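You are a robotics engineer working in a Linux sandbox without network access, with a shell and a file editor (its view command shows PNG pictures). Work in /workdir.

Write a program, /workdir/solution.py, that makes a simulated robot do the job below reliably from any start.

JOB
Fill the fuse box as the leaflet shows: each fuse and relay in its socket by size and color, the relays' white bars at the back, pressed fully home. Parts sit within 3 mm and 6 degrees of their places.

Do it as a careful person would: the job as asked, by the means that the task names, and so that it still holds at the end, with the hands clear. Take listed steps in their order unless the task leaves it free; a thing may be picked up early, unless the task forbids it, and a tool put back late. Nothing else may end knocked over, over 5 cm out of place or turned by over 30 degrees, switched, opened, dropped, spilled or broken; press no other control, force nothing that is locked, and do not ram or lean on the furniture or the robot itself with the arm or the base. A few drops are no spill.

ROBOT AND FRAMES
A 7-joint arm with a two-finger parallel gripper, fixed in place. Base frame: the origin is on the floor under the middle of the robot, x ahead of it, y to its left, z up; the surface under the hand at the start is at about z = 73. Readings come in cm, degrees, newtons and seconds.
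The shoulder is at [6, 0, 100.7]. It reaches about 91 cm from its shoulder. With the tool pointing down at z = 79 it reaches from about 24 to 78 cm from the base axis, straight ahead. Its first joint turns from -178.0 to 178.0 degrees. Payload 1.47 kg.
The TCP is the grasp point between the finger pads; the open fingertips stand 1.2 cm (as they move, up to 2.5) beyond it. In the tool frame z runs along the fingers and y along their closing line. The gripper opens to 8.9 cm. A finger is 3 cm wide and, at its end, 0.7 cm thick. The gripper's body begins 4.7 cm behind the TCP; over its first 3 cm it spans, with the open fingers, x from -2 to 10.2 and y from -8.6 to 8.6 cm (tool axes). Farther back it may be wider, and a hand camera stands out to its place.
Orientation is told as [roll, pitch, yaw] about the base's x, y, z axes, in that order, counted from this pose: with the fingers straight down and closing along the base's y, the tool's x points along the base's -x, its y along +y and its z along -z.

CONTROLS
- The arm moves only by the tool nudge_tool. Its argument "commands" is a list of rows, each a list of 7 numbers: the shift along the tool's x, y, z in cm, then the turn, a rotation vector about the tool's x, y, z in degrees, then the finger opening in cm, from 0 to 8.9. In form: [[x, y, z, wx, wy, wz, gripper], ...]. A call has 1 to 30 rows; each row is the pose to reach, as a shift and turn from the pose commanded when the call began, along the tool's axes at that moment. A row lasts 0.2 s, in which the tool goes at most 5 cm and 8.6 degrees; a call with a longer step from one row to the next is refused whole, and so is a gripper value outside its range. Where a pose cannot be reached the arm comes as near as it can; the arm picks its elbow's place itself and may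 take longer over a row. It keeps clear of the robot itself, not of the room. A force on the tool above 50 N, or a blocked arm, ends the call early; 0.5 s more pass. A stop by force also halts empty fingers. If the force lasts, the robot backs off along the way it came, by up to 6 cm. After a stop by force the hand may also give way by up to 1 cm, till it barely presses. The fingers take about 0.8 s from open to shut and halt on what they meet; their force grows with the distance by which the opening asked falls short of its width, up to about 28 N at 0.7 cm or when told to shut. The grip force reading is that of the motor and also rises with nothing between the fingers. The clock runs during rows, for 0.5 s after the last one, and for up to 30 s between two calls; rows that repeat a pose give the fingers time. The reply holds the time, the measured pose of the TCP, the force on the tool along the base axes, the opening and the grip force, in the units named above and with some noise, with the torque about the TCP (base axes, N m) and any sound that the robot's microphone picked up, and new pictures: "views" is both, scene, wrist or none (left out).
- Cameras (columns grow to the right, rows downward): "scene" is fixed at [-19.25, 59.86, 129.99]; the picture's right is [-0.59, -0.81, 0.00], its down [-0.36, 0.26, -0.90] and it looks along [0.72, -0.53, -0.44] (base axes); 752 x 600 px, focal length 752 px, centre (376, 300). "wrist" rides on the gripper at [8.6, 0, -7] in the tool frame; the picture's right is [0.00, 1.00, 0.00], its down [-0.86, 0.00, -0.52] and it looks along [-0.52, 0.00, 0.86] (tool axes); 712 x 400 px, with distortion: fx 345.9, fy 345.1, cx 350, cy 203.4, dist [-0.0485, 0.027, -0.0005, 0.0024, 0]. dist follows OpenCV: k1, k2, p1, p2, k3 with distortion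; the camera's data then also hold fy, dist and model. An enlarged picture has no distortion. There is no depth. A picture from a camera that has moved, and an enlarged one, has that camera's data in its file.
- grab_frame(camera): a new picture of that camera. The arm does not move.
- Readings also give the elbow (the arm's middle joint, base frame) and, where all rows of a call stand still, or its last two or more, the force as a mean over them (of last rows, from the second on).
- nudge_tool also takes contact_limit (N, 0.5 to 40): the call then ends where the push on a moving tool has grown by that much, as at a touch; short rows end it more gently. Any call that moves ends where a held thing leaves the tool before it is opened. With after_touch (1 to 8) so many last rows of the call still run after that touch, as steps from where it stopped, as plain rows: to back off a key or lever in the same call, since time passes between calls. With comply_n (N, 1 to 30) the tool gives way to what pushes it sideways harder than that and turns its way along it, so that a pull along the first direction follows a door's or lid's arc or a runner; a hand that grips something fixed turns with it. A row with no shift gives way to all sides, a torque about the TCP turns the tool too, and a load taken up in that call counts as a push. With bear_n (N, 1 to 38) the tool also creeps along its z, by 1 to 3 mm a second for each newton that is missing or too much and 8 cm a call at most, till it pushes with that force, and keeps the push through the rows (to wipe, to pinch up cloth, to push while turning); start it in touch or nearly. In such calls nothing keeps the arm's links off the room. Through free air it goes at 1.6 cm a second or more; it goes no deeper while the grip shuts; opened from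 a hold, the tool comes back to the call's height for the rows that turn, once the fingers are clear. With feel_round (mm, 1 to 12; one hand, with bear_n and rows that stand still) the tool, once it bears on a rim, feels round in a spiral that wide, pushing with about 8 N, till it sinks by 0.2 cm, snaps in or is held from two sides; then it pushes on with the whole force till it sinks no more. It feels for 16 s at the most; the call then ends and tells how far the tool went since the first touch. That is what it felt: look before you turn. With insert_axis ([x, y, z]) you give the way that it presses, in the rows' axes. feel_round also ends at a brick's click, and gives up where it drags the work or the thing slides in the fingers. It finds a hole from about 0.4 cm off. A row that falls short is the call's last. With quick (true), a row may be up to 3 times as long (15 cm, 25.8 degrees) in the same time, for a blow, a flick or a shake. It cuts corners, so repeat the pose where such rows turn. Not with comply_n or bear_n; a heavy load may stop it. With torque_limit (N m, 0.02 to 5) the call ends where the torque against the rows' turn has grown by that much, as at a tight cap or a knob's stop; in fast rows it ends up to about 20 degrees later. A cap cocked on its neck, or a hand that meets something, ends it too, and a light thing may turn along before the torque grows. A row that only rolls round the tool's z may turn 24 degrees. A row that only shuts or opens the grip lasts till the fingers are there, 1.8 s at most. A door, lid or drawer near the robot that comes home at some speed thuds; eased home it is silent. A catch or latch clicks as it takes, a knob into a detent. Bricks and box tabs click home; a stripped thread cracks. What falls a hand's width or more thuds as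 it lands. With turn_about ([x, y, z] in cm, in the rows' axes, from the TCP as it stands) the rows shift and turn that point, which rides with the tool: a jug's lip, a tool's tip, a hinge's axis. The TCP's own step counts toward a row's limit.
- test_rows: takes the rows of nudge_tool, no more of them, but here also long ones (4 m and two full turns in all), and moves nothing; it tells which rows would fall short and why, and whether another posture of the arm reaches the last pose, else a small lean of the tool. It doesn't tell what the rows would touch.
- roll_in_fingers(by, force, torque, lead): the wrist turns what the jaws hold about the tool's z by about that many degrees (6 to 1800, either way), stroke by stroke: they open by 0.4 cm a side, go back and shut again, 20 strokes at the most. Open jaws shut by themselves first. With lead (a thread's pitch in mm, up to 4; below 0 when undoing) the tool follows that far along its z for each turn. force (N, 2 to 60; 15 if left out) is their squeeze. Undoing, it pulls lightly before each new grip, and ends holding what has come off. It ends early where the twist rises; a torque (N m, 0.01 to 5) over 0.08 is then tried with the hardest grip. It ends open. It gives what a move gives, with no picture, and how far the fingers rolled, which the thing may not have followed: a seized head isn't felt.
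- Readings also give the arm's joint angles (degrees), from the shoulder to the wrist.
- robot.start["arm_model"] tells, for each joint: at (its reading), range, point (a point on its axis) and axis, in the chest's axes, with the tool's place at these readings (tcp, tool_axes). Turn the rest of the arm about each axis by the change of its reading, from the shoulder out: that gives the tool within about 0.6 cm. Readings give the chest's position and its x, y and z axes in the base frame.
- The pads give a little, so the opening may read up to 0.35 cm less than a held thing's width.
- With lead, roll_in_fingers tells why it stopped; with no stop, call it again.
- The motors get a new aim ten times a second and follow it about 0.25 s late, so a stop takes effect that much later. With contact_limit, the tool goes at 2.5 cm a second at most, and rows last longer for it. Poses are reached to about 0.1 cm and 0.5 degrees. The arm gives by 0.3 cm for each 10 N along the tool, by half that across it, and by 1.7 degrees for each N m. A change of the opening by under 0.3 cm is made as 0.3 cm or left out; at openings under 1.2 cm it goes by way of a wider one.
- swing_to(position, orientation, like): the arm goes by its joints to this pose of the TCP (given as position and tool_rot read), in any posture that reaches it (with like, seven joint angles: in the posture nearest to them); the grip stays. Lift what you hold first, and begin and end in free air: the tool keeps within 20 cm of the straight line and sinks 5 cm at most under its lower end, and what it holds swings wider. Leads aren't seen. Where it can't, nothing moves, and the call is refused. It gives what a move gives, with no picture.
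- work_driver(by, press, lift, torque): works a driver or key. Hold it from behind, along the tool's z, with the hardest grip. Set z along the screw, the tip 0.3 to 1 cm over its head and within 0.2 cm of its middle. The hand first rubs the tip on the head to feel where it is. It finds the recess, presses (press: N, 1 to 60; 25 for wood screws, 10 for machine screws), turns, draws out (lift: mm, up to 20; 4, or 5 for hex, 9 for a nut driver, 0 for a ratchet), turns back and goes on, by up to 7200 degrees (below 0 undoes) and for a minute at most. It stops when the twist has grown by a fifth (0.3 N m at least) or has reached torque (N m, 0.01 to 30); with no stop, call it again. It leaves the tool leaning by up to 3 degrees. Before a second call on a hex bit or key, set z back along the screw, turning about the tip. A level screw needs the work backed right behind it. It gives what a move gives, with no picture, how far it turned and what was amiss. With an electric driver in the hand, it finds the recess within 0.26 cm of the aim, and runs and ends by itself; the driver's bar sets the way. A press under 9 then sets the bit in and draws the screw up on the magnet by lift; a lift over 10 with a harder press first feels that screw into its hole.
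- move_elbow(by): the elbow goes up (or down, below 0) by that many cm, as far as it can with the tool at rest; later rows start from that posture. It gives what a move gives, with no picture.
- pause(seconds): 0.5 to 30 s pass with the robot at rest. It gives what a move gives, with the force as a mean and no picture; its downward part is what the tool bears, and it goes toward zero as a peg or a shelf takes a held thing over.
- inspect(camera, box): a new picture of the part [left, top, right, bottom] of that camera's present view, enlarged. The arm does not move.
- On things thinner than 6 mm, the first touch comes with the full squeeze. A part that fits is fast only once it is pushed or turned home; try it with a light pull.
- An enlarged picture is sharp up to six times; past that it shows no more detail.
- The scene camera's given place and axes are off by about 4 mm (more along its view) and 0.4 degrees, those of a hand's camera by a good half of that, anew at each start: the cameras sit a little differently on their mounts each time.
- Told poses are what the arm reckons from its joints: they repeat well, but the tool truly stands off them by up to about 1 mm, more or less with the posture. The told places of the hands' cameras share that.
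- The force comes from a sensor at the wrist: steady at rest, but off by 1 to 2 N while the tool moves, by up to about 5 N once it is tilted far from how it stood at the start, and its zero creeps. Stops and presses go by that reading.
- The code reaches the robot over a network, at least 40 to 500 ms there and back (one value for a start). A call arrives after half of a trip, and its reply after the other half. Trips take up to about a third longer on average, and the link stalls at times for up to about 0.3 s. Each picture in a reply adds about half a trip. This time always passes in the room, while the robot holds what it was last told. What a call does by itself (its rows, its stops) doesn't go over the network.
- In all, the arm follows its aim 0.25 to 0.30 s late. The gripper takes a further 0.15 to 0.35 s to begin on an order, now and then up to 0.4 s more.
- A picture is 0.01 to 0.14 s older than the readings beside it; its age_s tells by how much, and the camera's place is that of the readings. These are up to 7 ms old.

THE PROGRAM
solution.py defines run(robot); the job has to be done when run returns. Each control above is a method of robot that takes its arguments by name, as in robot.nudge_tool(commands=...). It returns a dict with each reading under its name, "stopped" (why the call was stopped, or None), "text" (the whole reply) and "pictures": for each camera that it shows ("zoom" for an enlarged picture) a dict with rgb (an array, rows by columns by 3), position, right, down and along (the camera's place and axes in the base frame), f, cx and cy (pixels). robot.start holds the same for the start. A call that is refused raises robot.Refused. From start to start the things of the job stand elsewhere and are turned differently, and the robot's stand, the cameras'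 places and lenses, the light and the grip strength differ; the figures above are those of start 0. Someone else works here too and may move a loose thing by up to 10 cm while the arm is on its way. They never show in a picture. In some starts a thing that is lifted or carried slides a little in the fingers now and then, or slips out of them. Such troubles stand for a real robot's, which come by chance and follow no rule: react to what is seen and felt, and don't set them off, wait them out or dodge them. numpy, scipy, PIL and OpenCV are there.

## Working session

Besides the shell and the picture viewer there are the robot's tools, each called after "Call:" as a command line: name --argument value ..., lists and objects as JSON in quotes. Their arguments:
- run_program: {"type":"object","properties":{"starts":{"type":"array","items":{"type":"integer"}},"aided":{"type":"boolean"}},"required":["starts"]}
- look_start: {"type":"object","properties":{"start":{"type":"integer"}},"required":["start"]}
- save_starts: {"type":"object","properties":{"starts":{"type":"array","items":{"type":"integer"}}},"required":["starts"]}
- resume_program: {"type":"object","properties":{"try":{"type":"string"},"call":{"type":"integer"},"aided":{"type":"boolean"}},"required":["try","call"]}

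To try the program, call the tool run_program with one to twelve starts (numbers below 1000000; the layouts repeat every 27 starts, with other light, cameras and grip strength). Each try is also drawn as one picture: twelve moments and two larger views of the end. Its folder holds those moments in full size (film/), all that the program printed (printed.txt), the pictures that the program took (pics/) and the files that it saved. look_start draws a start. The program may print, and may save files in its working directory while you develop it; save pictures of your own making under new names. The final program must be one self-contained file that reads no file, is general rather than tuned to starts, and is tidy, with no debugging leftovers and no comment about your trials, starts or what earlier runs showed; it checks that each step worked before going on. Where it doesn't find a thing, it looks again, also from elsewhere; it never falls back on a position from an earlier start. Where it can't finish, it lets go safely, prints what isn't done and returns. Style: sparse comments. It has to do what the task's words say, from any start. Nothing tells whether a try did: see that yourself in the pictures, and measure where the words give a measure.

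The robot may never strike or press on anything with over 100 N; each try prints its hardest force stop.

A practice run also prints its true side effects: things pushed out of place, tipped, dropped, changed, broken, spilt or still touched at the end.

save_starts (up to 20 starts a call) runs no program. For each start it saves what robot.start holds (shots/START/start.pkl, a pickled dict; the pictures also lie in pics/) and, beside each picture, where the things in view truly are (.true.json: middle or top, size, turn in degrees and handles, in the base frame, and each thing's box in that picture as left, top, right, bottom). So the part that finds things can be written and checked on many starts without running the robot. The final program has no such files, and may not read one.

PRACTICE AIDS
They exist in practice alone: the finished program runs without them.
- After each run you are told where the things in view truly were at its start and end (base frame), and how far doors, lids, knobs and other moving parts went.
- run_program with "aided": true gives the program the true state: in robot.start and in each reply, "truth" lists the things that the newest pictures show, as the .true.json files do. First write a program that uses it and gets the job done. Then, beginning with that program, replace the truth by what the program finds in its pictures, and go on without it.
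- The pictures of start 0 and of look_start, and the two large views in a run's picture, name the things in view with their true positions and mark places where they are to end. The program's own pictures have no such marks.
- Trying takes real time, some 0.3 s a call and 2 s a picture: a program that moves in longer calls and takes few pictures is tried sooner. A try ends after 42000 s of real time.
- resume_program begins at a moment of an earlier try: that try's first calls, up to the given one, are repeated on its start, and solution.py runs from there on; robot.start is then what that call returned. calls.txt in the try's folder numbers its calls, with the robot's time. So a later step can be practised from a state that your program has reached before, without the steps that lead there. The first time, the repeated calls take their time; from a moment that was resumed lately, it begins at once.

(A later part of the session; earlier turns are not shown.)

View /workdir/runs/044_start243/film.png

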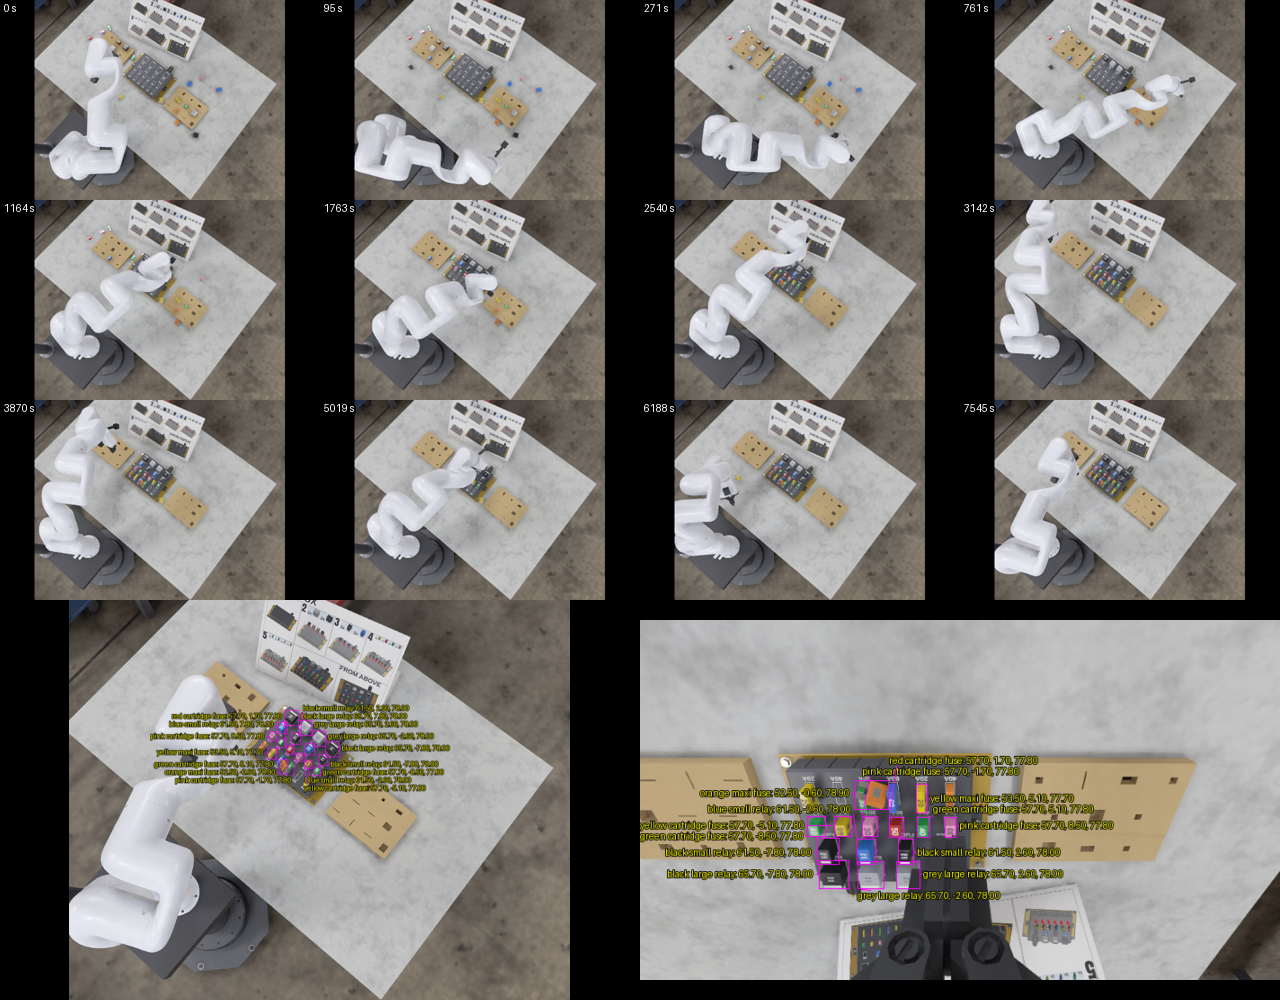

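```bash
cd /workdir; wc -l src/*.py; cat src/i_job.py
```

```text
  166 src/a_geom.py
  112 src/b_things.py
  193 src/c_arm.py
  168 src/d_view.py
  217 src/e_fit.py
  246 src/f_scene.py
  163 src/g_plan.py
  154 src/h_hand.py
  474 src/i_job.py
 1893 total
# ---------------------------------------------------------------- the job

HALF_IN = 0.45  # how far a part stands out of its socket before it is pressed
HEAVY = 1.7  # a load on the tool that no part alone can be, in newtons
PUSHES = (14, 20, 23, 26, 29, 32, 35, 38, 38)  # in small steps, so that a part snaps home gently
DEAREST = 11  # the cost of a grasp beyond which the part is first laid ready


class Job:
    def __init__(self, robot):
        self.hand, self.scene = Hand(robot), None
        self.setbacks = (Trouble, robot.Refused, ValueError, IndexError, cv2.error)
        self.home, self.surveys = self.hand.T, 0
        self.failed = []  # the tool's poses that did not work for the socket at hand

    # ---- looking

    def sight_box(self, point):
        self.hand.look_at(point, Z - 0.3 * X, 42, (0,))
        found = find_box(self.hand.picture(), point[2])  #DEV
        log('sight', found[0], found[1][:3, 3])  #DEV
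        return found  #DEV
        return find_box(self.hand.picture(), point[2])

    def locate_box(self):
        hand = self.hand
        hand.grip(0)
        for x, y in itertools.product((64, 48), (0, 25, -25)):
            box = self.sight_box(np.array([x, y, TABLE_GUESS + BOX_HEIGHT]))[1]
            score, box = self.sight_box(np.clip(box[:3, 3], (40, -40, 0), (72, 40, 99)))
            if score > 0.33:
                break
        else:
            raise Trouble("the fuse box was not found")
        hand.scene = self.scene = Scene(box)
        self.locate_leaflet()
        views = []
        for aside, x, y, roll in ((-13, 0.2, 0, 0), (0, 0.5, 0, 0), (13, 0.2, 0, 0), (0, 0, 1, 90),
                                  (0, -0.7, 0, 0), (0, 0, -1, -90)):
            hand.look_at(apply(box, aside * Y), np.array([x, y, 1]), 24 if aside else 20, [roll])
            views.append(hand.picture())
        for reach in (0.8, 0.3):
            box, hand.lens = calibrate(views, box, hand.lens, reach)
        log('box', box[:3, 3], yaw_of(box), hand.lens)  #DEV
        hand.scene = self.scene = Scene(box, self.scene.leaflet)

    def locate_leaflet(self):
        hand, scene = self.hand, self.scene
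        guess, views = scene.box @ pose(position=(22, 0, -BOX_HEIGHT)), []
        for y in (-8, 8, 25, -25):
            hand.look_at(apply(guess, (0, y, 5)), np.array([-0.7, y / 40, 1]), 40, (0, 180))
            views.append(hand.picture())
            if len(views) > 1:
                score, scene.leaflet = find_leaflet(views, guess, (14, 35, 35))
                log('leaflet', score, scene.leaflet[:3, 3], yaw_of(scene.leaflet))  #DEV
                if score > 1.0:
                    return
        raise Trouble("the leaflet was not found")

    def survey(self, known=()):
        """Looks over the whole table, from other places each time, and finds every loose part.
        The known parts are taken on trust where something still shows at their places."""
        hand, scene, views = self.hand, self.scene, []
        known = [part for part in known if not scene.surplus(part)]
        hand.grip(0)
        if self.surveys:
            self.locate_leaflet()
        aside = 4 * turn(Z, 137 * self.surveys) @ X * (self.surveys > 0)
        self.surveys += 1
        for x, tilt, way in ((14, -0.35, 1), (-3, -0.1, -1), (-22, 0, 1)):
            for y in (-40, -15, 15, 40)[::way]:
                with suppress(Trouble):
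                    hand.look_at(apply(scene.box, (x, y, -BOX_HEIGHT)) + aside, Z + tilt * X, 32, (0, 180))
                    views.append(hand.picture())
        if len(views) < 4:
            raise Trouble("the table could not be looked over")
        scene.leaflet = find_leaflet(views, scene.leaflet, (1.5, 1.5, 3))[1]
        scene.find_table(views)
        scene.find_trays(views)
        scene.parts, tried = [], []
        spots = scene.spots(views, 0.12)
        scene.parts = [part for part in known
                       if scene.has_room(part) and any(norm((spot - part.middle)[:2]) < 1.3 for spot in spots)]
        log(' survey', hand.robot.n, len(known), len(scene.parts), len(spots), [T[:2, 3] for T in scene.trays])  #DEV
        self.search(lambda: scene.spots(views, 0.12), tried)
        if scene.missing():
            spots = scene.box_spots(self.box_views())
            self.search(lambda: spots, [])
        self.search(lambda: scene.spots(views, 0.04), tried)

    def search(self, candidates, tried):
        """Examines the likeliest spots, neighbours together, until no part is missing."""
        scene = self.scene
        while scene.missing() and len(tried) < 50:
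            spots = [spot for spot in candidates() if all(norm(spot - other) > 1 for other in tried)]
            spots = spots[:len(scene.missing())]
            if not spots:
                return
            tried += spots
            while spots:
                spots.sort(key=lambda spot: norm(spot - self.hand.position))
                group = [spot for spot in spots if norm(spot - spots[0]) < 13]
                spots = [spot for spot in spots if norm(spot - group[0]) >= 13]
                with suppress(Trouble):
                    self.examine(group)

    def box_views(self):
        return [self.hand.picture() for _ in self.hand.go_round(self.scene.box[:3, 3], reach=25)]

    def examine(self, spots):
        """Takes close-ups of the spots from several sides and notes the parts that they show."""
        hand, scene, views, found = self.hand, self.scene, [[] for _ in spots], []
        for _ in hand.go_round(np.mean(spots, 0), reach=22 if len(spots) == 1 else 27):
            camera = hand.camera_at(hand.T)
            for spot, own in zip(spots, views):
                if camera.shows(spot, 30) and not hidden(camera.eye, spot[None], grown(camera.fingers, 0.6))[0]:
                    own.append(hand.close_up(spot, 4.0))
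        for spot, own in zip(spots, views):
            part = scene.identify(own, spot, len(spots) == 1) if len(own) >= min(len(spots), 2) else None
            if part and (len(spots) == 1 or part.share > CLEAR and bar_seen(own, part) >= 0.5 * part.kind.keyed):
                scene.parts.append(part)
                found.append(part)
            elif len(spots) > 1:
                found += self.examine([spot])
        return found

    def held_pose(self, *blockers):
        """Measures how the part sits in the fingers."""
        hand, part = self.hand, self.hand.held
        views = [hand.close_up(apply(hand.T @ part.T, Z * 0.7), 3.4)]
        fit = fit_part(views, part.kind, hand.T @ part.T, list(blockers), FINE, (0.1, 2))
        first = fit  #DEV
        if fit.share < 0.84:
            fit = best_slid(views, part, hand.T, fit, list(blockers))
        log('   held', (inv(hand.T @ part.T) @ fit.T)[:3, 3], Rotation.from_matrix((inv(hand.T @ part.T) @ fit.T)[:3, :3]).as_rotvec(degrees=True), round(fit.share, 2), round(fit.length, 1), 'SLID %.2f' % first.share if fit is not first else '')  #DEV
        keep('held', views, fit, hand.T @ part.T)  #DEV
        if fit.share > 0.45:
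            part.T = inv(hand.T) @ fit.T

    def box_error(self):
        """How far the box seems to stand from its known place, in the arm's present posture."""
        hand, scene = self.hand, self.scene
        view = hand.picture()
        parts = [solid for part in scene.filled.values() for solid in part.solids[:1]]
        parts += placed(hand.T, hand.held.solids)
        places, pixels = sight_sockets(view, scene.box, [s for s in SOCKETS if s not in scene.filled], 0.3, parts)
        points = apply(scene.box, places)

        def misfit(shift):
            return np.r_[view.misses(points + shift, pixels), 0.15 * shift]

        shift = least_squares(misfit, np.zeros(3), loss="soft_l1", f_scale=0.02).x
        log('   box error', shift, len(places), np.abs(misfit(shift)).mean().round(3))  #DEV
        return shift

    # ---- handling

    def plan(self, part, goals, but=None, **options):
        return plan_transfer(self.hand.chain, part, goals, self.scene.obstacles(but or part), self.failed, **options)

    def entries(self, socket):
        seat = self.scene.seat(socket)
        return [seat @ flat_pose(0, 0, HALF_IN, yaw) for yaw in ((0,) if socket.kind.keyed else (0, 180))]

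    def pick(self, plan):
        hand, scene, part = self.hand, self.scene, plan.part
        goal = part.T @ plan.grasp
        log(' pick', self.hand.robot.n, part.colour, part.kind.name, part.middle, 'cost %.1f width %.1f open %.1f skew %d lean %.0f -> %.0f' % (plan.cost, plan.width, plan.opening, plan.skew, lean(goal), lean(plan.goal @ plan.grasp)))  #DEV
        hover = hand.above(goal, plan.opening)
        self.failed.append(goal)
        hand.travel(hover)
        unladen = hand.force[2]
        hand.grip(plan.opening)
        scene.parts.remove(part)
        views, blockers = [hand.close_up(part.middle, 3.5)], scene.blockers(part.middle)
        fit = fit_part(views, part.kind, part.T, blockers, (0.2, *FINE), (0.1, 2))
        log('   hover', fit.middle - part.middle, angle_between(fit.T, part.T).round(1), round(fit.share, 2), round(fit.length, 1))  #DEV
        keep('hover', views, fit, part.T)  #DEV
        if fit.length < 2:
            fit = part
        elif fit.share < 0.45 or norm(fit.middle - part.middle) > 0.3:
            raise Trouble("the part is no longer where it was")
        elif colour_of(views, fit, scene.white, blockers) not in (part.colour, None):
            raise Trouble("the part shows another colour from close by")
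        goal = shifted(goal, (fit.middle - part.middle) * (1, 1, 0))
        hand.line(goal, step=0.5, settle=1, contact_limit=6)
        if norm(hand.position - goal[:3, 3]) > 0.35:
            log('   stop', hand.position - goal[:3, 3], hand.force)  #DEV
            raise Trouble("the hand met something on its way down")
        hand.settle(goal, Z * 2.4, 0.08)
        hand.grip(0)
        log('   gap', hand.gap, hand.force)  #DEV
        by_body = abs(hand.gap - part.kind.size[plan.axis]) < 0.2  # a finger may pass over the blades
        if not (by_body or plan.width - 0.35 < hand.gap < (plan.opening - 0.3 if plan.skew else plan.width + 0.2)):
            hand.grip(plan.opening)
            raise Trouble("the fingers did not close on the part")
        self.failed.pop()
        hand.held = replace(part, T=inv(hand.T) @ shifted(part.T, fit.middle - part.middle))
        hand.held.T = squared(hand.held, hand.gap)
        if not self.lift(unladen):
            self.pry(self.find_again(hand.let_go()))
            raise Trouble("the part was wedged in its tray")
        hand.line(hover, step=1.0)
        hand.check_hold()

    def lift(self, unladen):
        """Lifts a part a little, and lowers it again if something heavy hangs on it."""
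        hand, start = self.hand, self.hand.T
        for height in (1.6, 3.0):
            hand.line(shifted(start, height * way_up(start)), step=0.6, settle=1)
            hand.rest()
            log('   load', round(unladen - hand.force[2], 1))  #DEV
            if unladen - hand.force[2] > HEAVY:
                hand.line(start, step=0.4, contact_limit=10)
                return False
        return True

    def pry(self, part):
        """Levers a wedged part out of its tray, stroke by stroke, over one fingertip."""
        hand, scene = self.hand, self.scene
        trays = near(part.T[:3, 3], scene.surfaces[2:], 2)
        if not trays or part.T[2, 2] < 0.85:
            raise Trouble("the part is caught")
        tool, width, side = plan_pry(hand.chain, part, trays[0], scene.obstacles(part), self.failed)
        log(' pry', hand.robot.n, part.middle, width, side)  #DEV
        self.failed.append(tool)
        hand.travel(hand.above(tool, width + 1))
        unladen = hand.force[2]
        hand.grip(width + 1)
        scene.parts.remove(part)
        for _ in range(20):
            hand.line(tool, step=0.3, contact_limit=5)
            grasp = hand.T
            if norm(hand.position - tool[:3, 3]) > 1.1:
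                break
            hand.grip(0)
            if abs(hand.gap - width) > 0.4:
                break
            hand.tilt(side * STROKE, (0, side * (width / 2 + 0.7), fingertip(width)), contact_limit=20)
            log('   stroke', hand.position - tool[:3, 3], hand.force, hand.robot.last.get('torque'), hand.gap, hand.stopped)  #DEV
            hand.tilt(-side * angle_between(hand.T, tool), Z * fingertip(width), contact_limit=20)
            if self.lift(unladen):
                hand.held = replace(part, T=inv(grasp) @ shifted(part.T, 0.6 * Z))
                return hand.check_hold()
            hand.grip(width + 0.6)
        hand.grip(width + 1)
        hand.shift(5 * Z)
        raise Trouble("the part could not be levered out of its tray")

    def put_down(self, goal):
        hand = self.hand
        hand.travel(hand.above(goal @ inv(hand.held.T), hand.gap))
        self.held_pose()
        hand.line(shifted(goal, -0.05 * Z) @ inv(hand.held.T), step=0.4, contact_limit=5)
        hand.check_hold()
        part = hand.let_go()
        self.find_again(part)

    def find_again(self, part):
        """Withdraws from a part that has been moved, and sees how it lies now."""
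        self.scene.parts.append(part)
        self.hand.rise()
        self.hand.grip(0)
        self.scene.parts.remove(part)
        found = self.examine([part.middle])
        if not found:
            raise Trouble("the part is not where it was put")
        return found[0]

    def drag(self, part):
        """Slides a part into the open under the shut fingertips."""
        hand = self.hand
        tool, end = plan_drag(hand.chain, part, self.scene.obstacles(part))
        log(' drag', hand.robot.n, part.middle, apply(end @ inv(tool), part.middle) - part.middle, yaw_of(end @ inv(tool)), lean(tool), [bearing(part.T[:, i]).round() for i in range(3)])  #DEV
        hand.grip(0)
        hand.travel(hand.above(tool, 0))
        hand.line(shifted(tool, -0.5 * Z), step=0.25, contact_limit=6)
        log('   on it', hand.position - tool[:3, 3], hand.force)  #DEV
        hand.shift(-0.12 * Z)
        log('   on it', hand.position - tool[:3, 3], hand.force)  #DEV
        start = hand.T
        hand.line(end @ inv(tool) @ start, step=0.4, contact_limit=14)
        log('   dragged', hand.position - tool[:3, 3], hand.force)  #DEV
        self.scene.parts.remove(part)
        self.find_again(replace(part, T=hand.T @ inv(start) @ part.T))

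    def clearings(self, part):
        """The ways to put a part down in the open, the handiest first."""
        for goals in self.scene.free_poses(part):
            while plan := self.plan(part, goals):
                yield plan
                goals = [goal for goal in goals if goal is not plan.goal]

    def lay_ready(self, part, socket):
        """Moves a part to a free place, turned so that it can be taken to its socket."""
        scene, fallback = self.scene, None
        for plan in self.clearings(part):
            fallback = fallback or plan
            onward = self.plan(replace(part, T=plan.goal), self.entries(socket), part, margin=0.8)
            if onward and onward.cost < DEAREST - 0.5:
                break
        else:
            plan = fallback
        if not plan or plan.cost > 9:
            plan = self.plan(part, scene.carried_poses(part), skews=range(-45, 46, 15)) or plan
        if not plan:
            return self.drag(part)
        self.pick(plan)
        self.put_down(plan.goal)

    def insert(self, socket, entry):
        """Puts the held part's blades into the socket and lets go."""
        hand, scene, tips = self.hand, self.scene, -Z * socket.kind.pin

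        def tool_at(height):
            return shifted(entry, error + Z * (height + socket.kind.pin - HALF_IN)) @ inv(hand.held.T)

        def depth():
            return scene.box[2, 3] - apply(hand.T @ hand.held.T, tips)[2]

        def tell(what):  #DEV
            E = inv(shifted(scene.seat(socket), error)) @ hand.T @ hand.held.T  #DEV
            log('   ' + what, hand.robot.n, apply(E, tips), Rotation.from_matrix(entry[:3, :3].T @ (hand.T @ hand.held.T)[:3, :3]).as_rotvec(degrees=True), hand.force, hand.stopped, hand.heard)  #DEV

        error = np.zeros(3)
        hand.travel(hand.above(tool_at(0), hand.gap))
        error = self.box_error()
        for _ in range(3):
            self.held_pose()
            tool = entry @ inv(hand.held.T)
            if clearance(tool[None], hand_solids(hand.gap, hand.gap), scene.obstacles())[0] < -0.15:
                raise Trouble("the part has slid in the fingers")
            hand.line(tool_at(0.3), step=0.5, settle=1, contact_limit=8)
            hand.check_hold()
            self.held_pose()
            hand.settle(tool_at(0.2), apply(hand.held.T, tips), 0.035)
            tell('over')  #DEV
            hand.shift(-Z * (0.2 + socket.kind.pin - HALF_IN), step=0.12, contact_limit=5)
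            hand.check_hold()
            tell('down')  #DEV
            if depth() < 0.45:
                hand.rows(np.zeros((3, 6)), bear_n=10, feel_round=3, insert_axis=(-hand.T[2, :3]).tolist())
                hand.check_hold()
                tell('felt')  #DEV
            if depth() > 0.35:
                self.held_pose(*scene.blockers(entry[:3, 3]))  # it may only have slid up in the fingers
                tell('sunk')  #DEV
                if depth() > 0.2:
                    scene.filled[socket] = replace(hand.let_go(), T=entry)
                    return hand.rise()
            hand.shift(1.5 * Z, step=0.5)
            hand.check_hold()
        self.failed.append(tool_at(0))
        raise Trouble("the blades did not find the socket")

    def press(self, socket):
        """Presses a part home with the shut fingertips, and feels how high it stands."""
        hand, scene, part = self.hand, self.scene, self.scene.filled[socket]

        def proud():
            return hand.position[2] - tool[2, 3]

        hand.grip(0)
        top = Z * (socket.kind.size[2] + fingertip(0))
        tools = scene.seat(socket) @ pose(turn(Z, (0, 90, 180, 270)) @ turn(Y, 180), top)
        costs = hand.choices(tools)[1] + crowding(tools, hand.solids(), scene.obstacles(part), 90)
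        tool = tools[(costs + (0, 1, 0, 1)).argmin()]
        hand.travel(shifted(tool, 3 * Z))
        hand.line(shifted(tool, 1.4 * Z), settle=1)
        hand.settle(shifted(tool, 1.4 * Z), Z * 2.4, 0.08)
        hand.line(shifted(tool, -0.6 * Z), step=0.25, contact_limit=5)
        log('   touch', hand.position - tool[:3, 3], hand.force)  #DEV
        for force in PUSHES if -0.25 < proud() < HALF_IN + socket.kind.pin / 2 else ():
            hand.rows(np.zeros((8, 6)), bear_n=force, comply_n=3)
            log('   press', hand.robot.n, hand.position - tool[:3, 3], hand.force, hand.heard, hand.stopped)  #DEV
            if force > 20 and proud() < 0.06:
                break
        home = abs(proud()) < 0.25
        hand.shift(3.5 * Z, step=1.0)
        if not home:
            del scene.filled[socket]
            raise Trouble("the part did not go home")
        part.T = pose(part.T[:3, :3], scene.seat(socket)[:3, 3])

    def free_hand(self):
        """Lays down what the hand holds, in the open if it can get there, and withdraws."""
        hand = self.hand
        with suppress(*self.setbacks):
            hand.rise()
            if hand.held:
                spot = next(self.scene.free_spots(None))
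                R = turn(Z, bearing(spot) - bearing(hand.position)) @ (hand.T @ hand.held.T)[:3, :3]
                self.put_down(resting(hand.held.kind, R, spot))
        with suppress(*self.setbacks):
            if hand.held:
                hand.shift(Z * (self.scene.table - hand.position[2]), step=0.5, contact_limit=6)
                hand.let_go()
            hand.shift(5 * way_up(hand.T))

    # ---- the steps

    def fill(self, socket):
        for allowance in (0, 0, 2, 4, 8):
            parts = [part for part in self.scene.parts if socket.takes(part)]
            parts = [part for part in parts if self.scene.on_box(part)] or parts
            if not parts:
                raise Trouble("no such part was found")
            plans = [plan for part in parts if (plan := self.plan(part, self.entries(socket)))]
            plan = min(plans, key=lambda plan: plan.cost, default=None)
            if plan and plan.cost < DEAREST + allowance:
                self.pick(plan)
                self.insert(socket, plan.goal)
                return self.press(socket)
            self.lay_ready(parts[-1], socket)
        raise Trouble("the part could not be turned the right way")

    def attempt(self, step, socket):
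        """Does a step; after a setback, frees the hand and looks everything over again."""
        log('SOCKET', socket, 'call', self.hand.robot.n, 'time', clock())  #DEV
        state(self)  #DEV
        try:
            step(socket)
        except self.setbacks as trouble:
            print(f"{socket}: {trouble}")
            log('TROUBLE', self.hand.robot.n, trouble, trace(trouble))  #DEV
            self.free_hand()
            with suppress(*self.setbacks):
                self.survey([part for part in self.scene.parts if part.share > CLEAR and not socket.takes(part)])

    def doubtful(self):
        """The filled sockets whose parts don't show at their seats."""
        scene, views = self.scene, self.box_views()
        for socket, part in list(scene.filled.items()):
            seated = pose(part.T[:3, :3], scene.seat(socket)[:3, 3])
            fit = fit_part(views, part.kind, seated, scene.blockers(part.middle, part), ROUGH, (0.3, 2))
            log('  check', socket, fit.T[:3, 3] - seated[:3, 3], angle_between(fit.T, seated).round(1), round(fit.share, 2), round(fit.length))  #DEV
            if fit.share < 0.5 or norm(fit.T[:3, 3] - seated[:3, 3]) > 0.25 or part.T[2, 3] > seated[2, 3] + 0.1:
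                yield socket

    def work(self):
        for _ in range(3):
            with suppress(*self.setbacks):
                self.locate_box()
                self.survey()
                if self.scene.missing():
                    self.survey(self.scene.parts)
                break
        else:
            raise Trouble("the fuse box, its leaflet and the table could not be made out")
        for tries in (10, 3, 2):
            for socket in SOCKETS:
                self.failed, vain_searches = [], 0
                for _ in range(tries):
                    vain_searches += socket in self.scene.missing()
                    if socket not in self.scene.filled and vain_searches <= tries / 2:
                        self.attempt(self.fill, socket)
            for socket in self.doubtful():
                self.attempt(self.press, socket)
            if len(self.scene.filled) == len(SOCKETS):
                return


def run(robot):
    robot = Rec(robot)  #DEV
    job = Job(robot)
    try:
        job.work()
    except job.setbacks as trouble:
        print(f"Stopped: {trouble}")
    job.free_hand()
    with suppress(*job.setbacks):
        job.hand.travel(job.home)
    empty = [str(socket) for socket in SOCKETS if not job.scene or socket not in job.scene.filled]
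    print("Not done: " + ", ".join(empty) if empty else "Every socket is filled.")
```

```bash
cd /workdir; cat src/e_fit.py
```

```text
# ---------------------------------------------------------------- fitting shapes to pictures

def contour(view, outline, blockers):
    """The points of an outline that show as edges, and their stretches."""
    sight = view.eye - outline[:, 0]
    rim = outline[((outline[:, 2] * sight).sum(1) > 0) != ((outline[:, 3] * sight).sum(1) > 0)]
    rim = rim[~hidden(view.eye, rim[:, 0], blockers)]
    return rim[:, 0], rim[:, 1]


def match_edges(view, points, stretches, reach):
    """The picture's edge near each point: its direction from there, distance, strength and length."""
    sight = unit(points - view.eye)
    across = np.cross(sight, stretches)
    length, across = norm(across), unit(across)
    step = max(0.7 * np.median(view.depth(points)) / view.f[0], 0.012)
    steps = np.arange(-np.ceil(reach / step) - 3, np.ceil(reach / step) + 4) * step
    line = points[:, None] + steps[:, None] * across[:, None]
    colours = np.mean([view.sample(line + t * stretches[:, None]) for t in np.linspace(-0.4, 0.4, 5)], 0)
    slope = norm(ndimage.gaussian_filter1d(np.log(colours + 40), 1.2, axis=1, order=1, mode="nearest"))
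    a, b, c = slope[:, :-2], slope[:, 1:-1], slope[:, 2:]
    offsets = steps[1:-1] + step * np.clip(0.5 * (a - c) / np.minimum(a - 2 * b + c, -1e-9), -1, 1)
    strength = b ** 2 / (b ** 2 + 0.013 ** 2) * ((b >= a) & (b >= c))
    best = np.arange(len(points)), (strength * np.exp(-(offsets / reach) ** 2)).argmax(1)
    return across, offsets[best], strength[best], length


def fit_outline(views, outline, cores, T, blockers, reaches, slack=(1.0, 20.0)):
    """Moves a shape onto the pictures' edges. Gives its pose, the share of its contour that is
    found, and the contour's length. The slack, in cm and degrees, holds it near where it began.
    Each view may be shifted a little, since the arm's error varies with its posture."""
    start, pivot, shifts = T, cores[0][0][:3, 3], np.zeros((len(views), 3))
    spread = np.r_[np.ones(3) * slack[0], np.ones(3) * np.radians(slack[1]), np.full(shifts.size, 0.04)]
    hold = np.diag(0.02 / spread) ** 2
    for count, reach in enumerate([*reaches, reaches[-1]]):
        middle, rows = apply(T, pivot), []
        for view, shift, own in zip(views, shifts, np.eye(len(views))):
            seen = shifted(T, shift)
            points, stretches = contour(view, carried(seen, outline), placed(seen, cores) + blockers + view.fingers)
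            points, stretches = points[view.shows(points, 5)], stretches[view.shows(points, 5)]
            if len(points):
                across, *match = match_edges(view, points, stretches, reach)
                rows.append((np.c_[across, np.cross(points - middle, across), np.kron(own, across)], *match))
        if not rows:
            return T, 0.0, 0.0
        J, offsets, strength, length = map(np.concatenate, zip(*rows))
        weights = length * strength * np.exp(-(offsets / reach / 0.8) ** 2)
        if count == len(reaches):
            return shifted(T, shifts.mean(0)), weights.sum() / length.sum(), length.sum()
        turned = Rotation.from_matrix(T[:3, :3] @ start[:3, :3].T).as_rotvec()
        moved = np.r_[middle - apply(start, pivot), turned, shifts.ravel()]
        step = np.linalg.solve(J.T * weights @ J + hold, J.T @ (weights * offsets) - hold @ moved)
        R = Rotation.from_rotvec(step[3:6]).as_matrix()
        T, shifts = pose(R, middle + step[:3] - R @ middle) @ T, shifts + step[6:].reshape(-1, 3)


@dataclass(eq=False)
class Part:
    kind: Kind
    T: np.ndarray
    share: float = 0.0
    length: float = 0.0
    colour: str = None

    @property
    def middle(self):
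        return apply(self.T, self.kind.middle)

    @property
    def solids(self):
        return placed(self.T, self.kind.solids)

    @property
    def evidence(self):
        upside_down = self.T[2, 2] < -0.8
        return (self.share - 0.35 - 0.15 * upside_down) * self.length


CLEAR = 0.78  # the share of its contour at which a fit is beyond doubt
ROUGH, FINE = (0.35, 0.3, 0.25, 0.2, 0.15, 0.1, 0.08, 0.06), (0.15, 0.1, 0.08, 0.06, 0.06)


def fit_part(views, kind, T, blockers, reaches=ROUGH, slack=(1.0, 20.0)):
    return Part(kind, *fit_outline(views, kind.outline, kind.cores, T, blockers, reaches, slack))


def edge_maps(view, centre, scale):
    """The picture's edges, laid on a level plane and sorted into twelve directions."""
    image = blur(np.log(view.sample(sheet(pose(position=centre), (7, 7), 3 * scale)) + 40), 0.9)
    gx, gy = np.gradient(image, axis=(0, 1))
    tensor = ((gx + 1j * gy) ** 2).sum(-1)
    strength, maps = np.abs(tensor) / (np.abs(tensor) + 0.025 ** 2), []
    for k in range(12):
        aligned = strength * np.maximum(-np.cos(np.angle(tensor) - k * np.pi / 6), 0) ** 3
        maps.append(blur(cv2.dilate(aligned.astype(np.float32), np.ones((3, 3))), 1.5)[::3, ::3])
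    return np.array(maps)


def rests(kind, leaning=False):
    """The turns that put one of a part's faces down or, for a leaning part, any side of it."""
    if leaning:
        sides = [turn(Y, tilt) @ turn(Z, roll) for tilt in range(18, 180, 18)
                 for roll in np.arange(0, 179, 180 / round(10 * np.sin(np.radians(tilt))))]
    else:
        sides = [np.eye(3), turn(X, 90), turn(Y, 90), turn(X, 180)] + [turn(X, -90), turn(Y, -90)] * kind.keyed
    return (turn(Z, np.arange(0, 360, 15 if leaning else 10))[:, None] @ sides).reshape(-1, 3, 3)


def resting(kind, R, spot, sunk=False):
    """The pose of a part that rests on a spot, turned by R; a sunk one has its blades in a hole."""
    lowest = (corners([kind.body] if sunk else kind.solids) @ R[2]).min()
    return pose(R, spot - (R @ kind.middle) * (1, 1, 0) - Z * lowest)


def likely_poses(views, centre, guesses, blockers, count):
    """Slides each guessed kind and pose over the pictures, and gives those that match best."""
    scale, reach = 10, 18
    windows = [sliding_window_view(edge_maps(view, centre, scale) - 0.35, (2 * reach + 1,) * 2, (1, 2))
               for view in views]
    found = []
    for kind, T in guesses:
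        shape, solids = carried(T, kind.outline), placed(T, kind.cores[:1])
        solids += near(apply(T, -Z * kind.pin / 2), blockers, -0.3) if T[2, 2] > 0.99 else []
        scores = 0
        for view, window in zip(views, windows):
            points, stretches = contour(view, shape, solids)
            a, b = (view.eye + (p - view.eye) * (centre[2] - view.eye[2]) / (p - view.eye)[:, 2:]
                    for p in (points, points + stretches))
            k = np.round(np.arctan2((b - a)[:, 1], (b - a)[:, 0]) * 12 / np.pi).astype(int) % 12
            i, j = np.clip(np.round((a - centre + 7)[:, :2] * scale - reach), 0, window.shape[1] - 1).T.astype(int)
            scores = scores + np.tensordot(norm(b - a).astype(np.float32), window[k, i, j], 1)
        score, offset = summit(scores)
        found.append((score, kind, shifted(T, (*offset / scale, 0))))
    return [item[1:] for item in sorted(found, key=lambda item: -item[0])[:count]]


def top_views(views, part):
    return [view for view in views if unit(view.eye - part.middle) @ part.T[:3, 2] > 0.25]


def bar_seen(views, part):
    """In how many of the views a relay's bar is lighter than the top beside it."""
    (bar, half), count = part.kind.prints[0], 0
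    points = apply(part.T @ bar, grid((0, -0.42), np.linspace(-0.8, 0.8, 15) * half[1], [0])).reshape(2, -1, 3)
    for view in top_views(views, part) * part.kind.keyed:
        on, beside = np.log(view.sample(points).mean(-1) + 40)
        count += np.interp(np.percentile(on, 15) - np.percentile(beside, 85), (0.01, 0.07), (0, 1))
    return count


def best_turned(views, part, blockers):
    """The best of the poses in which the part's body would look the same."""
    size, fits = np.array(part.kind.size), [part]
    for R in Rotation.create_group("O").as_matrix():
        if np.abs(np.abs(R) @ size - size).max() < 0.45:
            T = part.T @ pose(R, part.kind.middle - R @ part.kind.middle)
            fits.append(fit_part(views, part.kind, T, blockers, (0.25, *FINE)))
    return max(fits, key=lambda fit: fit.evidence + 1.5 * bar_seen(views, fit))


def best_slid(views, held, tool, fit, blockers):
    """A held part's pose after a slide between the pads, if that suits the views better than the fit."""
    def merit(other):
        return other.share - 0.1 * norm(other.middle - apply(tool, held.middle)) - angle_between(other.T, T) / 300

    T, steps = tool @ held.T, np.linspace(-0.6, 0.6, 7)
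    slides = [tool @ pose(turn(Y, angle), held.middle + (x, 0, z)) @ shifted(held.T, -held.middle)
              for x, z, angle in grid(steps, steps + 0.2, range(-18, 19, 6))]
    likely = sorted((fit_part(views, held.kind, slide, blockers, (0.12,), (0.1, 2)) for slide in slides), key=merit)
    fits = [fit_part(views, held.kind, other.T, blockers, FINE, (0.1, 2)) for other in likely[-12:]]
    best = max(fits + [fit_part(views, held.kind, T, blockers, ROUGH, (0.3, 6))], key=merit)
    return best if merit(best) > fit.share + 0.08 else fit


def recognise(views, centre, kinds, levels, blockers, leaning=False):
    """The part that the views show near the centre, resting at one of the levels."""
    guesses = []
    for kind, (z, holed) in itertools.product(kinds, levels):
        for R in rests(kind, leaning):
            for sunk in range(1 + (holed and R[2, 2] > 0.8)):
                guesses.append((kind, resting(kind, R, np.r_[centre[:2], z], sunk)))
    likely = likely_poses(views, centre, guesses, blockers, 48 if leaning else 16)
    return max((fit_part(views, kind, T, blockers) for kind, T in likely), key=lambda fit: fit.evidence)


def colour_of(views, part, white, blockers):
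    """Goes mostly by the upper faces and by the darker ones, which have the least glare."""
    shades, weights = [], []
    for view, axis, side in itertools.product(views, np.eye(3), (-1, 1)):
        local = grid(*[[side] if a else np.linspace(-0.75, 0.75, 5) for a in axis])
        points = apply(part.T, part.kind.middle + part.kind.body[1] * local[(np.abs(local) == 0.75).any(1)])
        points = points[view.shows(points) & ~hidden(view.eye, points, blockers + view.fingers)]
        normal = part.T[:3, :3] @ axis * side
        if len(points) > 5 and unit(view.eye - part.middle) @ normal > 0.25:
            shades.append(np.median(view.sample(points[None])[0], 0) / white)
            weights.append(np.exp(3 * normal[2] - 5.5 * shades[-1].min()))
    if not shades:
        return None
    shade = np.average(shades, 0, weights)
    if np.ptp(shade) < 0.19:
        colour = "black" if np.mean(shades, 1).min() < 0.48 else "grey"
    else:
        hues, saturations = np.transpose(list(COLOURS.values()))
        misses = np.abs((hue(shade) - hues + 180) % 360 - 180) + 40 * np.abs(np.ptp(shade) / shade.max() - saturations)
        colour = list(COLOURS)[misses.argmin()]
    return colour if any((s.kind, s.colour) == (part.kind, colour) for s in SOCKETS) else None


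def squared(held, gap):
    """A part's pose in the tool's frame, once the pads have centred it and turned it flat."""
    R = held.T[:3, :3]
    axis = np.abs(R[1]).argmax()
    twist = Rotation.from_rotvec(np.cross(R[:, axis] * np.sign(R[1, axis]), Y)).as_matrix()
    middle = held.kind.gripped_at(axis) if gap > held.kind.size[axis] + 0.5 else held.kind.middle
    return pose(twist @ R, apply(held.T, middle) * (1, 0, 1) - twist @ R @ middle)
```

```bash
cd /workdir; cat src/f_scene.py src/b_things.py
```

```text
# ---------------------------------------------------------------- the scene

def find_leaflet(views, guess, reach):
    """The leaflet's pose within reach of a guess, and how well it matches."""
    def match(view, image, poses):
        shade, shown = np.moveaxis(view.sample(apply(poses, points), image), -1, 0)
        count = shown.sum(1, keepdims=True) + 1e-6
        a, b = (shown * (v - (shown * v).sum(1, keepdims=True) / count) for v in (shade, drawing))
        return (a * b).sum(1) / (norm(a) * norm(b) + 1) * shown.mean(1)

    points = grid(np.arange(0.6, 29.5, 1.5), np.arange(-20.25, 21, 1.5), [0])
    drawing = np.zeros(len(points))
    for x, y, a, b, yaw, darkness in PANELS:
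        outside = distance(points, [(flat_pose(x, y, 0, yaw), np.array([a, b, 9]) / 2)])
        drawing -= darkness * np.clip(0.5 - outside / 0.8, 0, 1)
    points, best, step = apply(PAGE, points), guess, np.max(reach) / 14
    while True:
        steps = grid(*[np.arange(-r, r + 1e-6, s) for r, s in zip(reach, (0.7 * step, 0.7 * step, 2 * step))])
        poses = best @ pose(turn(Z, steps[:, 2]), steps * (1, 1, 0))
        scores, batches = 0, np.array_split(poses, len(poses) // 100 + 1)
        for view in views:
            image = np.dstack([blur(view.rgb.mean(-1), 1 + step), ~view.cover(view.fingers, 0.3)])
            image[[0, -1]] = image[:, [0, -1]] = 0
            scores = scores + np.concatenate([match(view, image, batch) for batch in batches])
        best, reach, step = poses[scores.argmax()], (step, step, 3 * step), step / 2.1
        if step < 0.08:
            return scores.max(), best


def tint(rgb):
    """A colour apart from its brightness."""
    logs = np.log(rgb + 0.08)
    return logs - logs.mean(-1, keepdims=True)


def hue(rgb):
    return cv2.cvtColor(np.float32(rgb).reshape(-1, 1, 3), cv2.COLOR_RGB2HSV)[..., 0].reshape(np.shape(rgb)[:-1])


def disc(radius):
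    return cv2.getStructuringElement(cv2.MORPH_ELLIPSE, (2 * radius + 1,) * 2)


def crisp(rgb):
    """The pixels on edges that are too sharp for a shadow's and too long for grain."""
    fine, coarse = (np.sqrt(sum((g ** 2).sum(-1) for g in np.gradient(blur(np.log(rgb + 40.0), sigma), axis=(0, 1))))
                    for sigma in (0.8, 2.5))
    sharp = (fine > 0.035) & (fine > 1.6 * coarse)
    return sharp & (blur(sharp, 2.5) > 0.11)


class Scene:
    """What is known of the things on the table."""

    SCALE, HALF = 4, (50, 80)

    def __init__(self, box, leaflet=None):
        self.box, self.table = box, box[2, 3] - BOX_HEIGHT
        self.leaflet, self.trays, self.parts, self.filled = leaflet, [], [], {}
        self.raster = sheet(shifted(box, -Z * BOX_HEIGHT), self.HALF, self.SCALE)
        self.white = self.top = None

    def seat(self, socket):
        return self.box @ pose(position=socket.place)

    def missing(self):
        """The sockets for which no part is known."""
        sockets = [socket for socket in SOCKETS if socket not in self.filled]
        for part in self.parts:
            taken = next((socket for socket in sockets if socket.takes(part)), None)
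            sockets = [socket for socket in sockets if socket is not taken]
        return sockets

    def missing_kinds(self):
        return list(dict.fromkeys(socket.kind for socket in self.missing()))

    def surplus(self, part):
        """Whether more parts like this one are known than there are sockets left for them."""
        alike = [other for other in self.parts if (other.kind, other.colour) == (part.kind, part.colour)]
        return len(alike) > sum(socket.takes(part) for socket in SOCKETS if socket not in self.filled)

    def on_box(self, part):
        return distance(part.middle, grown(placed(self.box, [HOUSING]), 9 * Z)) < 0

    @property
    def surfaces(self):
        return placed(self.box, [PLATE, HOUSING]) + [placed(T, [TRAY])[0] for T in self.trays]

    @property
    def furniture(self):
        stand = [] if self.leaflet is None else placed(self.leaflet, LEAFLET)
        return self.surfaces + placed(self.box, FITTINGS) + stand

    def solids(self, but=None):
        parts = [part for part in self.parts + list(self.filled.values()) if part is not but]
        return self.furniture + [solid for part in parts for solid in part.solids]

    def obstacles(self, but=None):
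        return [slab(self.table)] + self.solids(but)

    def blockers(self, point, but=None):
        return grown(near(point, self.solids(but), 14), -0.08)

    def levels(self, point):
        """The heights on which a part near this point may rest, and whether they have holes."""
        tops = {part.kind.size[2] for part in self.filled.values() if norm((part.middle - point)[:2]) < 3}
        found, covered = [(self.box[2, 3] + top, False) for top in tops], False
        for T, half in self.surfaces[::-1]:
            z = T[2, 3] + half[2]
            outside = distance(np.r_[point[:2], z], [(T, half + 9 * Z)])
            if outside < 2 and not covered:
                found.append((z, bool(z > self.table + 1)))
                covered = outside < -2
        return found + [(self.table, False)] * (not covered)

    def mosaic(self, views, images, points):
        """The mean over the views of their images at the points; the last channel is the weight."""
        total = sum(view.sample(points, image.astype(np.float32)) * view.shows(points)[..., None]
                    for view, image in zip(views, images))
        return total[..., :-1] / np.maximum(total[..., -1:], 0.5), total[..., -1]

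    def plan_view(self, views, height):
        """The colours on a level plane, as seen past the fingers, the box and the leaflet."""
        fixed = placed(self.box, [PLATE, HOUSING]) + placed(self.leaflet, LEAFLET)
        images = (np.dstack([view.rgb, np.ones(view.rgb.shape[:2])]) * ~view.cover(view.fingers + fixed, 0.3)[..., None]
                  for view in views)
        return self.mosaic(views, images, self.raster + Z * height)

    def find_table(self, views):
        colours, seen = self.plan_view(views, 0)
        self.white = np.median(colours[(seen > 0.9) & (norm(self.raster - self.box[:3, 3]) < 26)], 0)
        colours = colours / self.white
        light = (norm(tint(colours)) < 0.08) & (colours.mean(-1) > 0.65)
        labels, _ = ndimage.label(cv2.morphologyEx(light.astype(np.uint8), cv2.MORPH_OPEN, disc(8)))
        kept = np.isin(labels, labels[norm(self.raster - self.box[:3, 3]) < 45]) & (labels > 0)
        kept &= norm(self.raster[..., :2]) > 40  # the robot's own stand may be as light as the table
        hull = cv2.convexHull(cv2.findNonZero(np.uint8(kept)))
        self.top = cv2.fillConvexPoly(np.zeros(kept.shape, np.uint8), hull, 1)

    def find_trays(self, views):
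        colours, seen = self.plan_view(views, TRAY_HEIGHT)
        shade = tint(colours / self.white)
        votes = np.float32((norm(shade - TAN) < 0.15) * 1.0 - (norm(shade) < 0.08) * (seen > 0.9)) * self.top
        inside = distance(sheet(np.eye(4), (15, 15), self.SCALE), [(np.eye(4), TRAY[1])])
        drawing, self.trays = np.float32((inside < 0) * 2.0 - (inside < 1)), []
        templates = {yaw: ndimage.rotate(drawing, yaw, reshape=False, order=1) for yaw in range(0, 180, 2)}
        while True:
            score, offset, yaw = max(((*summit(cv2.matchTemplate(votes, template, cv2.TM_CCORR)), yaw)
                                      for yaw, template in templates.items()), key=lambda item: item[0])
            if score < 0.45 * (inside < 0).sum():
                return
            T = self.box @ flat_pose(*offset / self.SCALE, TRAY_HEIGHT - BOX_HEIGHT, yaw)
            self.trays.append(T)
            votes[distance(self.raster, placed(T, [TRAY])) < 0.5] = -1

    def strange(self, view):
        """The pixels that the known things don't explain, and those that could show something."""
        image = blur(view.rgb, 0.7) / self.white
        shade, light = tint(image), image.mean(-1)
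        plate, housing, *trays = self.surfaces
        known = self.solids()[len(self.surfaces):]
        open_ = ~view.cover(known + view.fingers, 0.4)
        pixels = grid(*[np.arange(n) for n in light.shape])[:, ::-1]
        cells = (apply(inv(self.box), view.on_plane(pixels, self.table))[:, :2] + self.HALF) * self.SCALE
        open_ &= ndimage.map_coordinates(cv2.erode(self.top, disc(5)), cells.T, order=0).reshape(light.shape) > 0
        bare = ~view.cover(self.surfaces, 0.4)
        wide = ~view.cover(grown(self.surfaces, -0.3 * (X + Y)))
        plain = wide & (norm(shade) < 0.11) & (light > 0.42)
        plain |= view.cover([housing], 0.3) & (norm(shade) < 0.16)
        plain |= view.cover(trays, 0.3) & (norm(shade - TAN) < 0.16) & (light > 0.3)
        ochre = view.cover([plate], 0.3) & (np.abs(hue(image) - 47) < 9) & (light > 0.2)
        rim = ochre & open_ & (norm(shade) > 0.45)
        if rim.any():  # a yellow part is lighter and more vivid than the plate
            plain |= ochre & (image[..., 1] < 1.25 * np.median(image[rim, 1])) & (np.ptp(image, axis=-1) < 0.78)
        odd = cv2.morphologyEx(np.uint8(~plain & open_), cv2.MORPH_OPEN, disc(3)) > 0
        sharp = ndimage.binary_fill_holes(cv2.dilate(np.uint8(crisp(view.rgb) & bare & open_), disc(2)))
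        return np.dstack([(odd | sharp) & open_, open_])

    def spots(self, views, least):
        """The places where the views show something unknown, the plainest first."""
        points = self.raster + 0.8 * Z
        for T, half in self.surfaces:
            points[distance(self.raster, [(T, half + Z)]) < 0, 2] = T[2, 3] + half[2] + 0.8
        odd = blur(self.mosaic(views, [self.strange(view) for view in views], points)[0][..., 0], 0.8 * self.SCALE)
        peaks = (odd > least) & (odd == cv2.dilate(odd, disc(2 * self.SCALE)))
        self.odd = odd  #DEV
        return list(points[peaks][np.argsort(-odd[peaks])])

    def box_spots(self, views):
        """The places on the box where a missing part most likely lies, since a dark one hardly shows."""
        fits, spots = [], []
        for spot in apply(self.box, grid(np.linspace(-8, 8, 6), np.linspace(-9.6, 9.6, 7), [1.2])):
            fits.append(recognise(views, spot, self.missing_kinds(), self.levels(spot), self.blockers(spot)))
        for fit in sorted(fits, key=lambda fit: -fit.evidence):
            if self.has_room(fit) and all(norm(fit.middle - spot) > 1.5 for spot in spots):
                log('  box spot', fit.middle, round(fit.share, 2), round(fit.length))  #DEV
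                spots.append(fit.middle)
        return spots[:3]

    def has_room(self, part):
        return clearance(part.T[None], [part.kind.body], self.obstacles())[0] > -0.45

    def identify(self, views, spot, thorough):
        """The part that close-ups show at a spot, if it is a new one."""
        blockers, levels, kinds = self.blockers(spot), self.levels(spot), [kind for kind, *_ in STEPS]
        part = recognise(views, spot, kinds, levels, blockers)
        fits = []  #DEV
        if thorough and part.share < CLEAR and self.missing():
            fits = [part, recognise(views, np.r_[part.middle[:2], spot[2]], kinds, levels, blockers),
                    recognise(views, spot, self.missing_kinds(), levels, blockers, leaning=True)]
            part = max(fits, key=lambda fit: fit.evidence)
        part = best_turned(views, part, blockers)
        part.colour = colour_of(views, part, self.white, blockers)
        sunk = self.table - corners(part.solids)[:, 2].min()
        if abs(sunk) < 0.2:
            part.T = shifted(part.T, sunk * Z)
        log('  seen', spot, len(views), part.colour, part.kind.name, part.middle, part.T[2, :3], round(part.share, 2), round(part.length), *['%.2f' % f.share for f in fits])  #DEV
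        keep('seen', views, part, spot)  #DEV
        least = 0.58 if norm((part.middle - spot)[:2]) < 2 else CLEAR
        return part if part.share > least and part.evidence > 7 and part.colour and self.has_room(part) else None

    def free_spots(self, part):
        """Two open places on the table within easy reach."""
        spots = self.raster[::6, ::6].reshape(-1, 3)
        inland = ndimage.distance_transform_edt(self.top)[::6, ::6].ravel() / self.SCALE
        merit = np.minimum(distance(spots, self.solids(part)), 10) + np.interp(inland, (0, 7, 14), (-50, 0, 3))
        merit -= 0.25 * np.abs(norm(spots[:, :2]) - 46) + 0.03 * norm(spots - self.box[:3, 3])
        for _ in range(2):
            spot = spots[merit.argmax()]
            merit[norm(spots - spot) < 12] = -99
            yield spot

    def free_poses(self, part):
        """Sets of poses in which a part can be put down in the open, the handiest first."""
        flat, edgewise = (turn(X, 90) @ turn(Z, rolls) for rolls in ((0, 180), (90, 270)))
        for spot in self.free_spots(part):
            for turns in [turn(Z, (0, 90))] * part.kind.keyed + [flat, edgewise]:
                yield [resting(part.kind, turn(Z, bearing(spot) + yaw) @ R, spot) for R in turns for yaw in (0, 180)]

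    def carried_poses(self, part):
        """Poses in the open in which a part rests on the same face as now."""
        R = max(Rotation.create_group("O").as_matrix(), key=lambda R: R[2] @ part.T[2, :3])
        spot = next(self.free_spots(part))
        return [resting(part.kind, turn(Z, yaw) @ R, spot) for yaw in range(0, 360, 90)]


# ---------------------------------------------------------------- the things

@dataclass(frozen=True)
class Kind:
    """A part's shape. Its origin lies under the middle of its body, with z up and the bar at +x."""
    name: str
    size: tuple
    pin: float
    blades: tuple  # x, y, width along x, width along y
    window: tuple = None

    @property
    def keyed(self):
        return self.window is None

    @property
    def middle(self):
        return Z * self.size[2] / 2

    def gripped_at(self, axis):
        """The point midway between fingers that close along this axis."""
        return self.middle - Z * self.pin / 2 * (axis == 2)

    @cached_property
    def body(self):
        return pose(position=self.middle), np.array(self.size) / 2

    @cached_property
    def prongs(self):
        return [block((x - a / 2, y - b / 2, -self.pin), (x + a / 2, y + b / 2, 0))
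                for x, y, a, b in self.blades]

    @cached_property
    def solids(self):
        return [self.body, block(corners(self.prongs).min(0), corners(self.prongs).max(0))]

    @cached_property
    def cores(self):
        """Solids that hide what lies behind the part, but not its own edges."""
        return grown([self.body], -0.07) + grown(self.prongs, -0.02)

    @cached_property
    def prints(self):
        """A relay's white bar, or a fuse's two windows."""
        x, y, z = self.body[1]
        if self.keyed:
            return [block((x - 0.49, 0.13 - y, 2 * z), (x - 0.12, y - 0.13, 2 * z + 0.01))]
        width, low, high = self.window
        return [block((-width / 2, side * y, low), (width / 2, side * (y + 0.01), high)) for side in (-1, 1)]

    @cached_property
    def outline(self):
        return np.concatenate([edges(self.body, 0.1)] + [edges(s) for s in self.prongs + self.prints])


LARGE = Kind("large relay", (2.8, 2.8, 2.6), 1.1,
             ((0, 0.84, 0.63, 0.08), (0, -0.84, 0.63, 0.08),
              (0.84, 0, 0.08, 0.63), (-0.8, 0, 0.63, 0.08)))
SMALL = Kind("small relay", (2.3, 1.55, 2.6), 1.1,
             ((0.7, 0.45, 0.48, 0.08), (0.7, -0.45, 0.48, 0.08),
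              (0, 0, 0.08, 0.63), (-0.75, 0, 0.08, 0.63)))
CARTRIDGE = Kind("cartridge fuse", (1.7, 1.3, 2.1), 1.0,
                 ((0, 0.36, 0.8, 0.08), (0, -0.36, 0.8, 0.08)), (0.76, 0.6, 1.4))
MAXI = Kind("maxi fuse", (2.9, 0.9, 2.2), 1.2,
            ((0.815, 0, 0.8, 0.08), (-0.815, 0, 0.8, 0.08)), (1.3, 0.6, 1.4))

# The leaflet's steps: the kind, its row's place on the box, the pitch, the colours from the left.
STEPS = ((LARGE, 6.2, 5.2, ("black", "grey", "grey", "black")),
         (SMALL, 2.0, 5.2, ("blue", "black", "blue", "black")),
         (CARTRIDGE, -1.8, 3.4, ("pink", "green", "red", "pink", "yellow", "green")),
         (MAXI, -6.0, 3.4, ("orange", "yellow", "blue", "green", "orange", "yellow")))


@dataclass(eq=False)
class Socket:
    kind: Kind
    colour: str
    number: int
    place: np.ndarray

    def __str__(self):
        return f"{self.kind.name} {self.number} ({self.colour})"

    def takes(self, part):
        return (part.kind, part.colour) == (self.kind, self.colour)


SOCKETS = [Socket(kind, colour, i + 1, np.array([x, pitch * ((len(colours) - 1) / 2 - i), 0]))
           for kind, x, pitch, colours in STEPS for i, colour in enumerate(colours)]

# Hue and saturation. Pink takes on red from a tray beside it.
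COLOURS = {"red": (0, 0.55), "orange": (25, 0.55), "yellow": (53, 0.55), "green": (130, 0.55),
           "blue": (218, 0.55), "pink": (340, 0.3)}
TAN = np.array([0.16, 0.05, -0.21])

# The box is told from the middle of its top, a tray likewise, the leaflet from its lower edge.
TABLE_GUESS, BOX_HEIGHT, TRAY_HEIGHT = 73.0, 4.23, 1.8
HOUSING = block((-9.3, -11, -BOX_HEIGHT), (9.3, 11, -0.03))
PLATE = block((-9.65, -13.8, -BOX_HEIGHT), (9.65, 13.8, -3.73))
FITTINGS = [block((9, -8.2, -3.3), (13.9, -5.8, -0.75)),
            *(block((-1.4, 11 * y, -3.8), (1.4, 12.9 * y, -3.0)) for y in (-1, 1)),
            *(block((-0.55, 11.5 * y, -3.8), (0.55, 12.6 * y, -2.5)) for y in (-1, 1)),
            *(block((8 * x, 12.2 * y, -3.8), (9.2 * x, 13.4 * y, -3.1)) for x in (-1, 1) for y in (-1, 1))]
TRAY = block((-7.9, -10.8, -TRAY_HEIGHT), (7.9, 10.8, 0))
PAGE = pose(turn(Y, -60), (0, 0, 0.3))
LEAFLET = [block((-0.3, -21.2, -0.5), (30, 21.2, 0.1), PAGE), block((0, -21.2, 0), (22, 21.2, 0.3))]
# The leaflet's pictures: x, y, height, width, turn, darkness.
PANELS = ((19.7, 15.3, 4.9, 7.6, -10, 1), (18.2, 5.2, 4.6, 7.8, -10, 0.5), (18.3, -4.8, 4.6, 7.8, -10, 0.5),
          (18.3, -14.9, 4.6, 7.8, -10, 0.5), (5.2, 14.9, 4.6, 7.8, -10, 0.5), (6.2, 2.5, 7.2, 11.8, -10, 1),
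          (5.2, -12.5, 8.4, 12.1, 0, 1), (28.1, 13.3, 2, 13.5, 0, 0.45), (12.6, -11.6, 1.4, 13, 0, 0.45))
```

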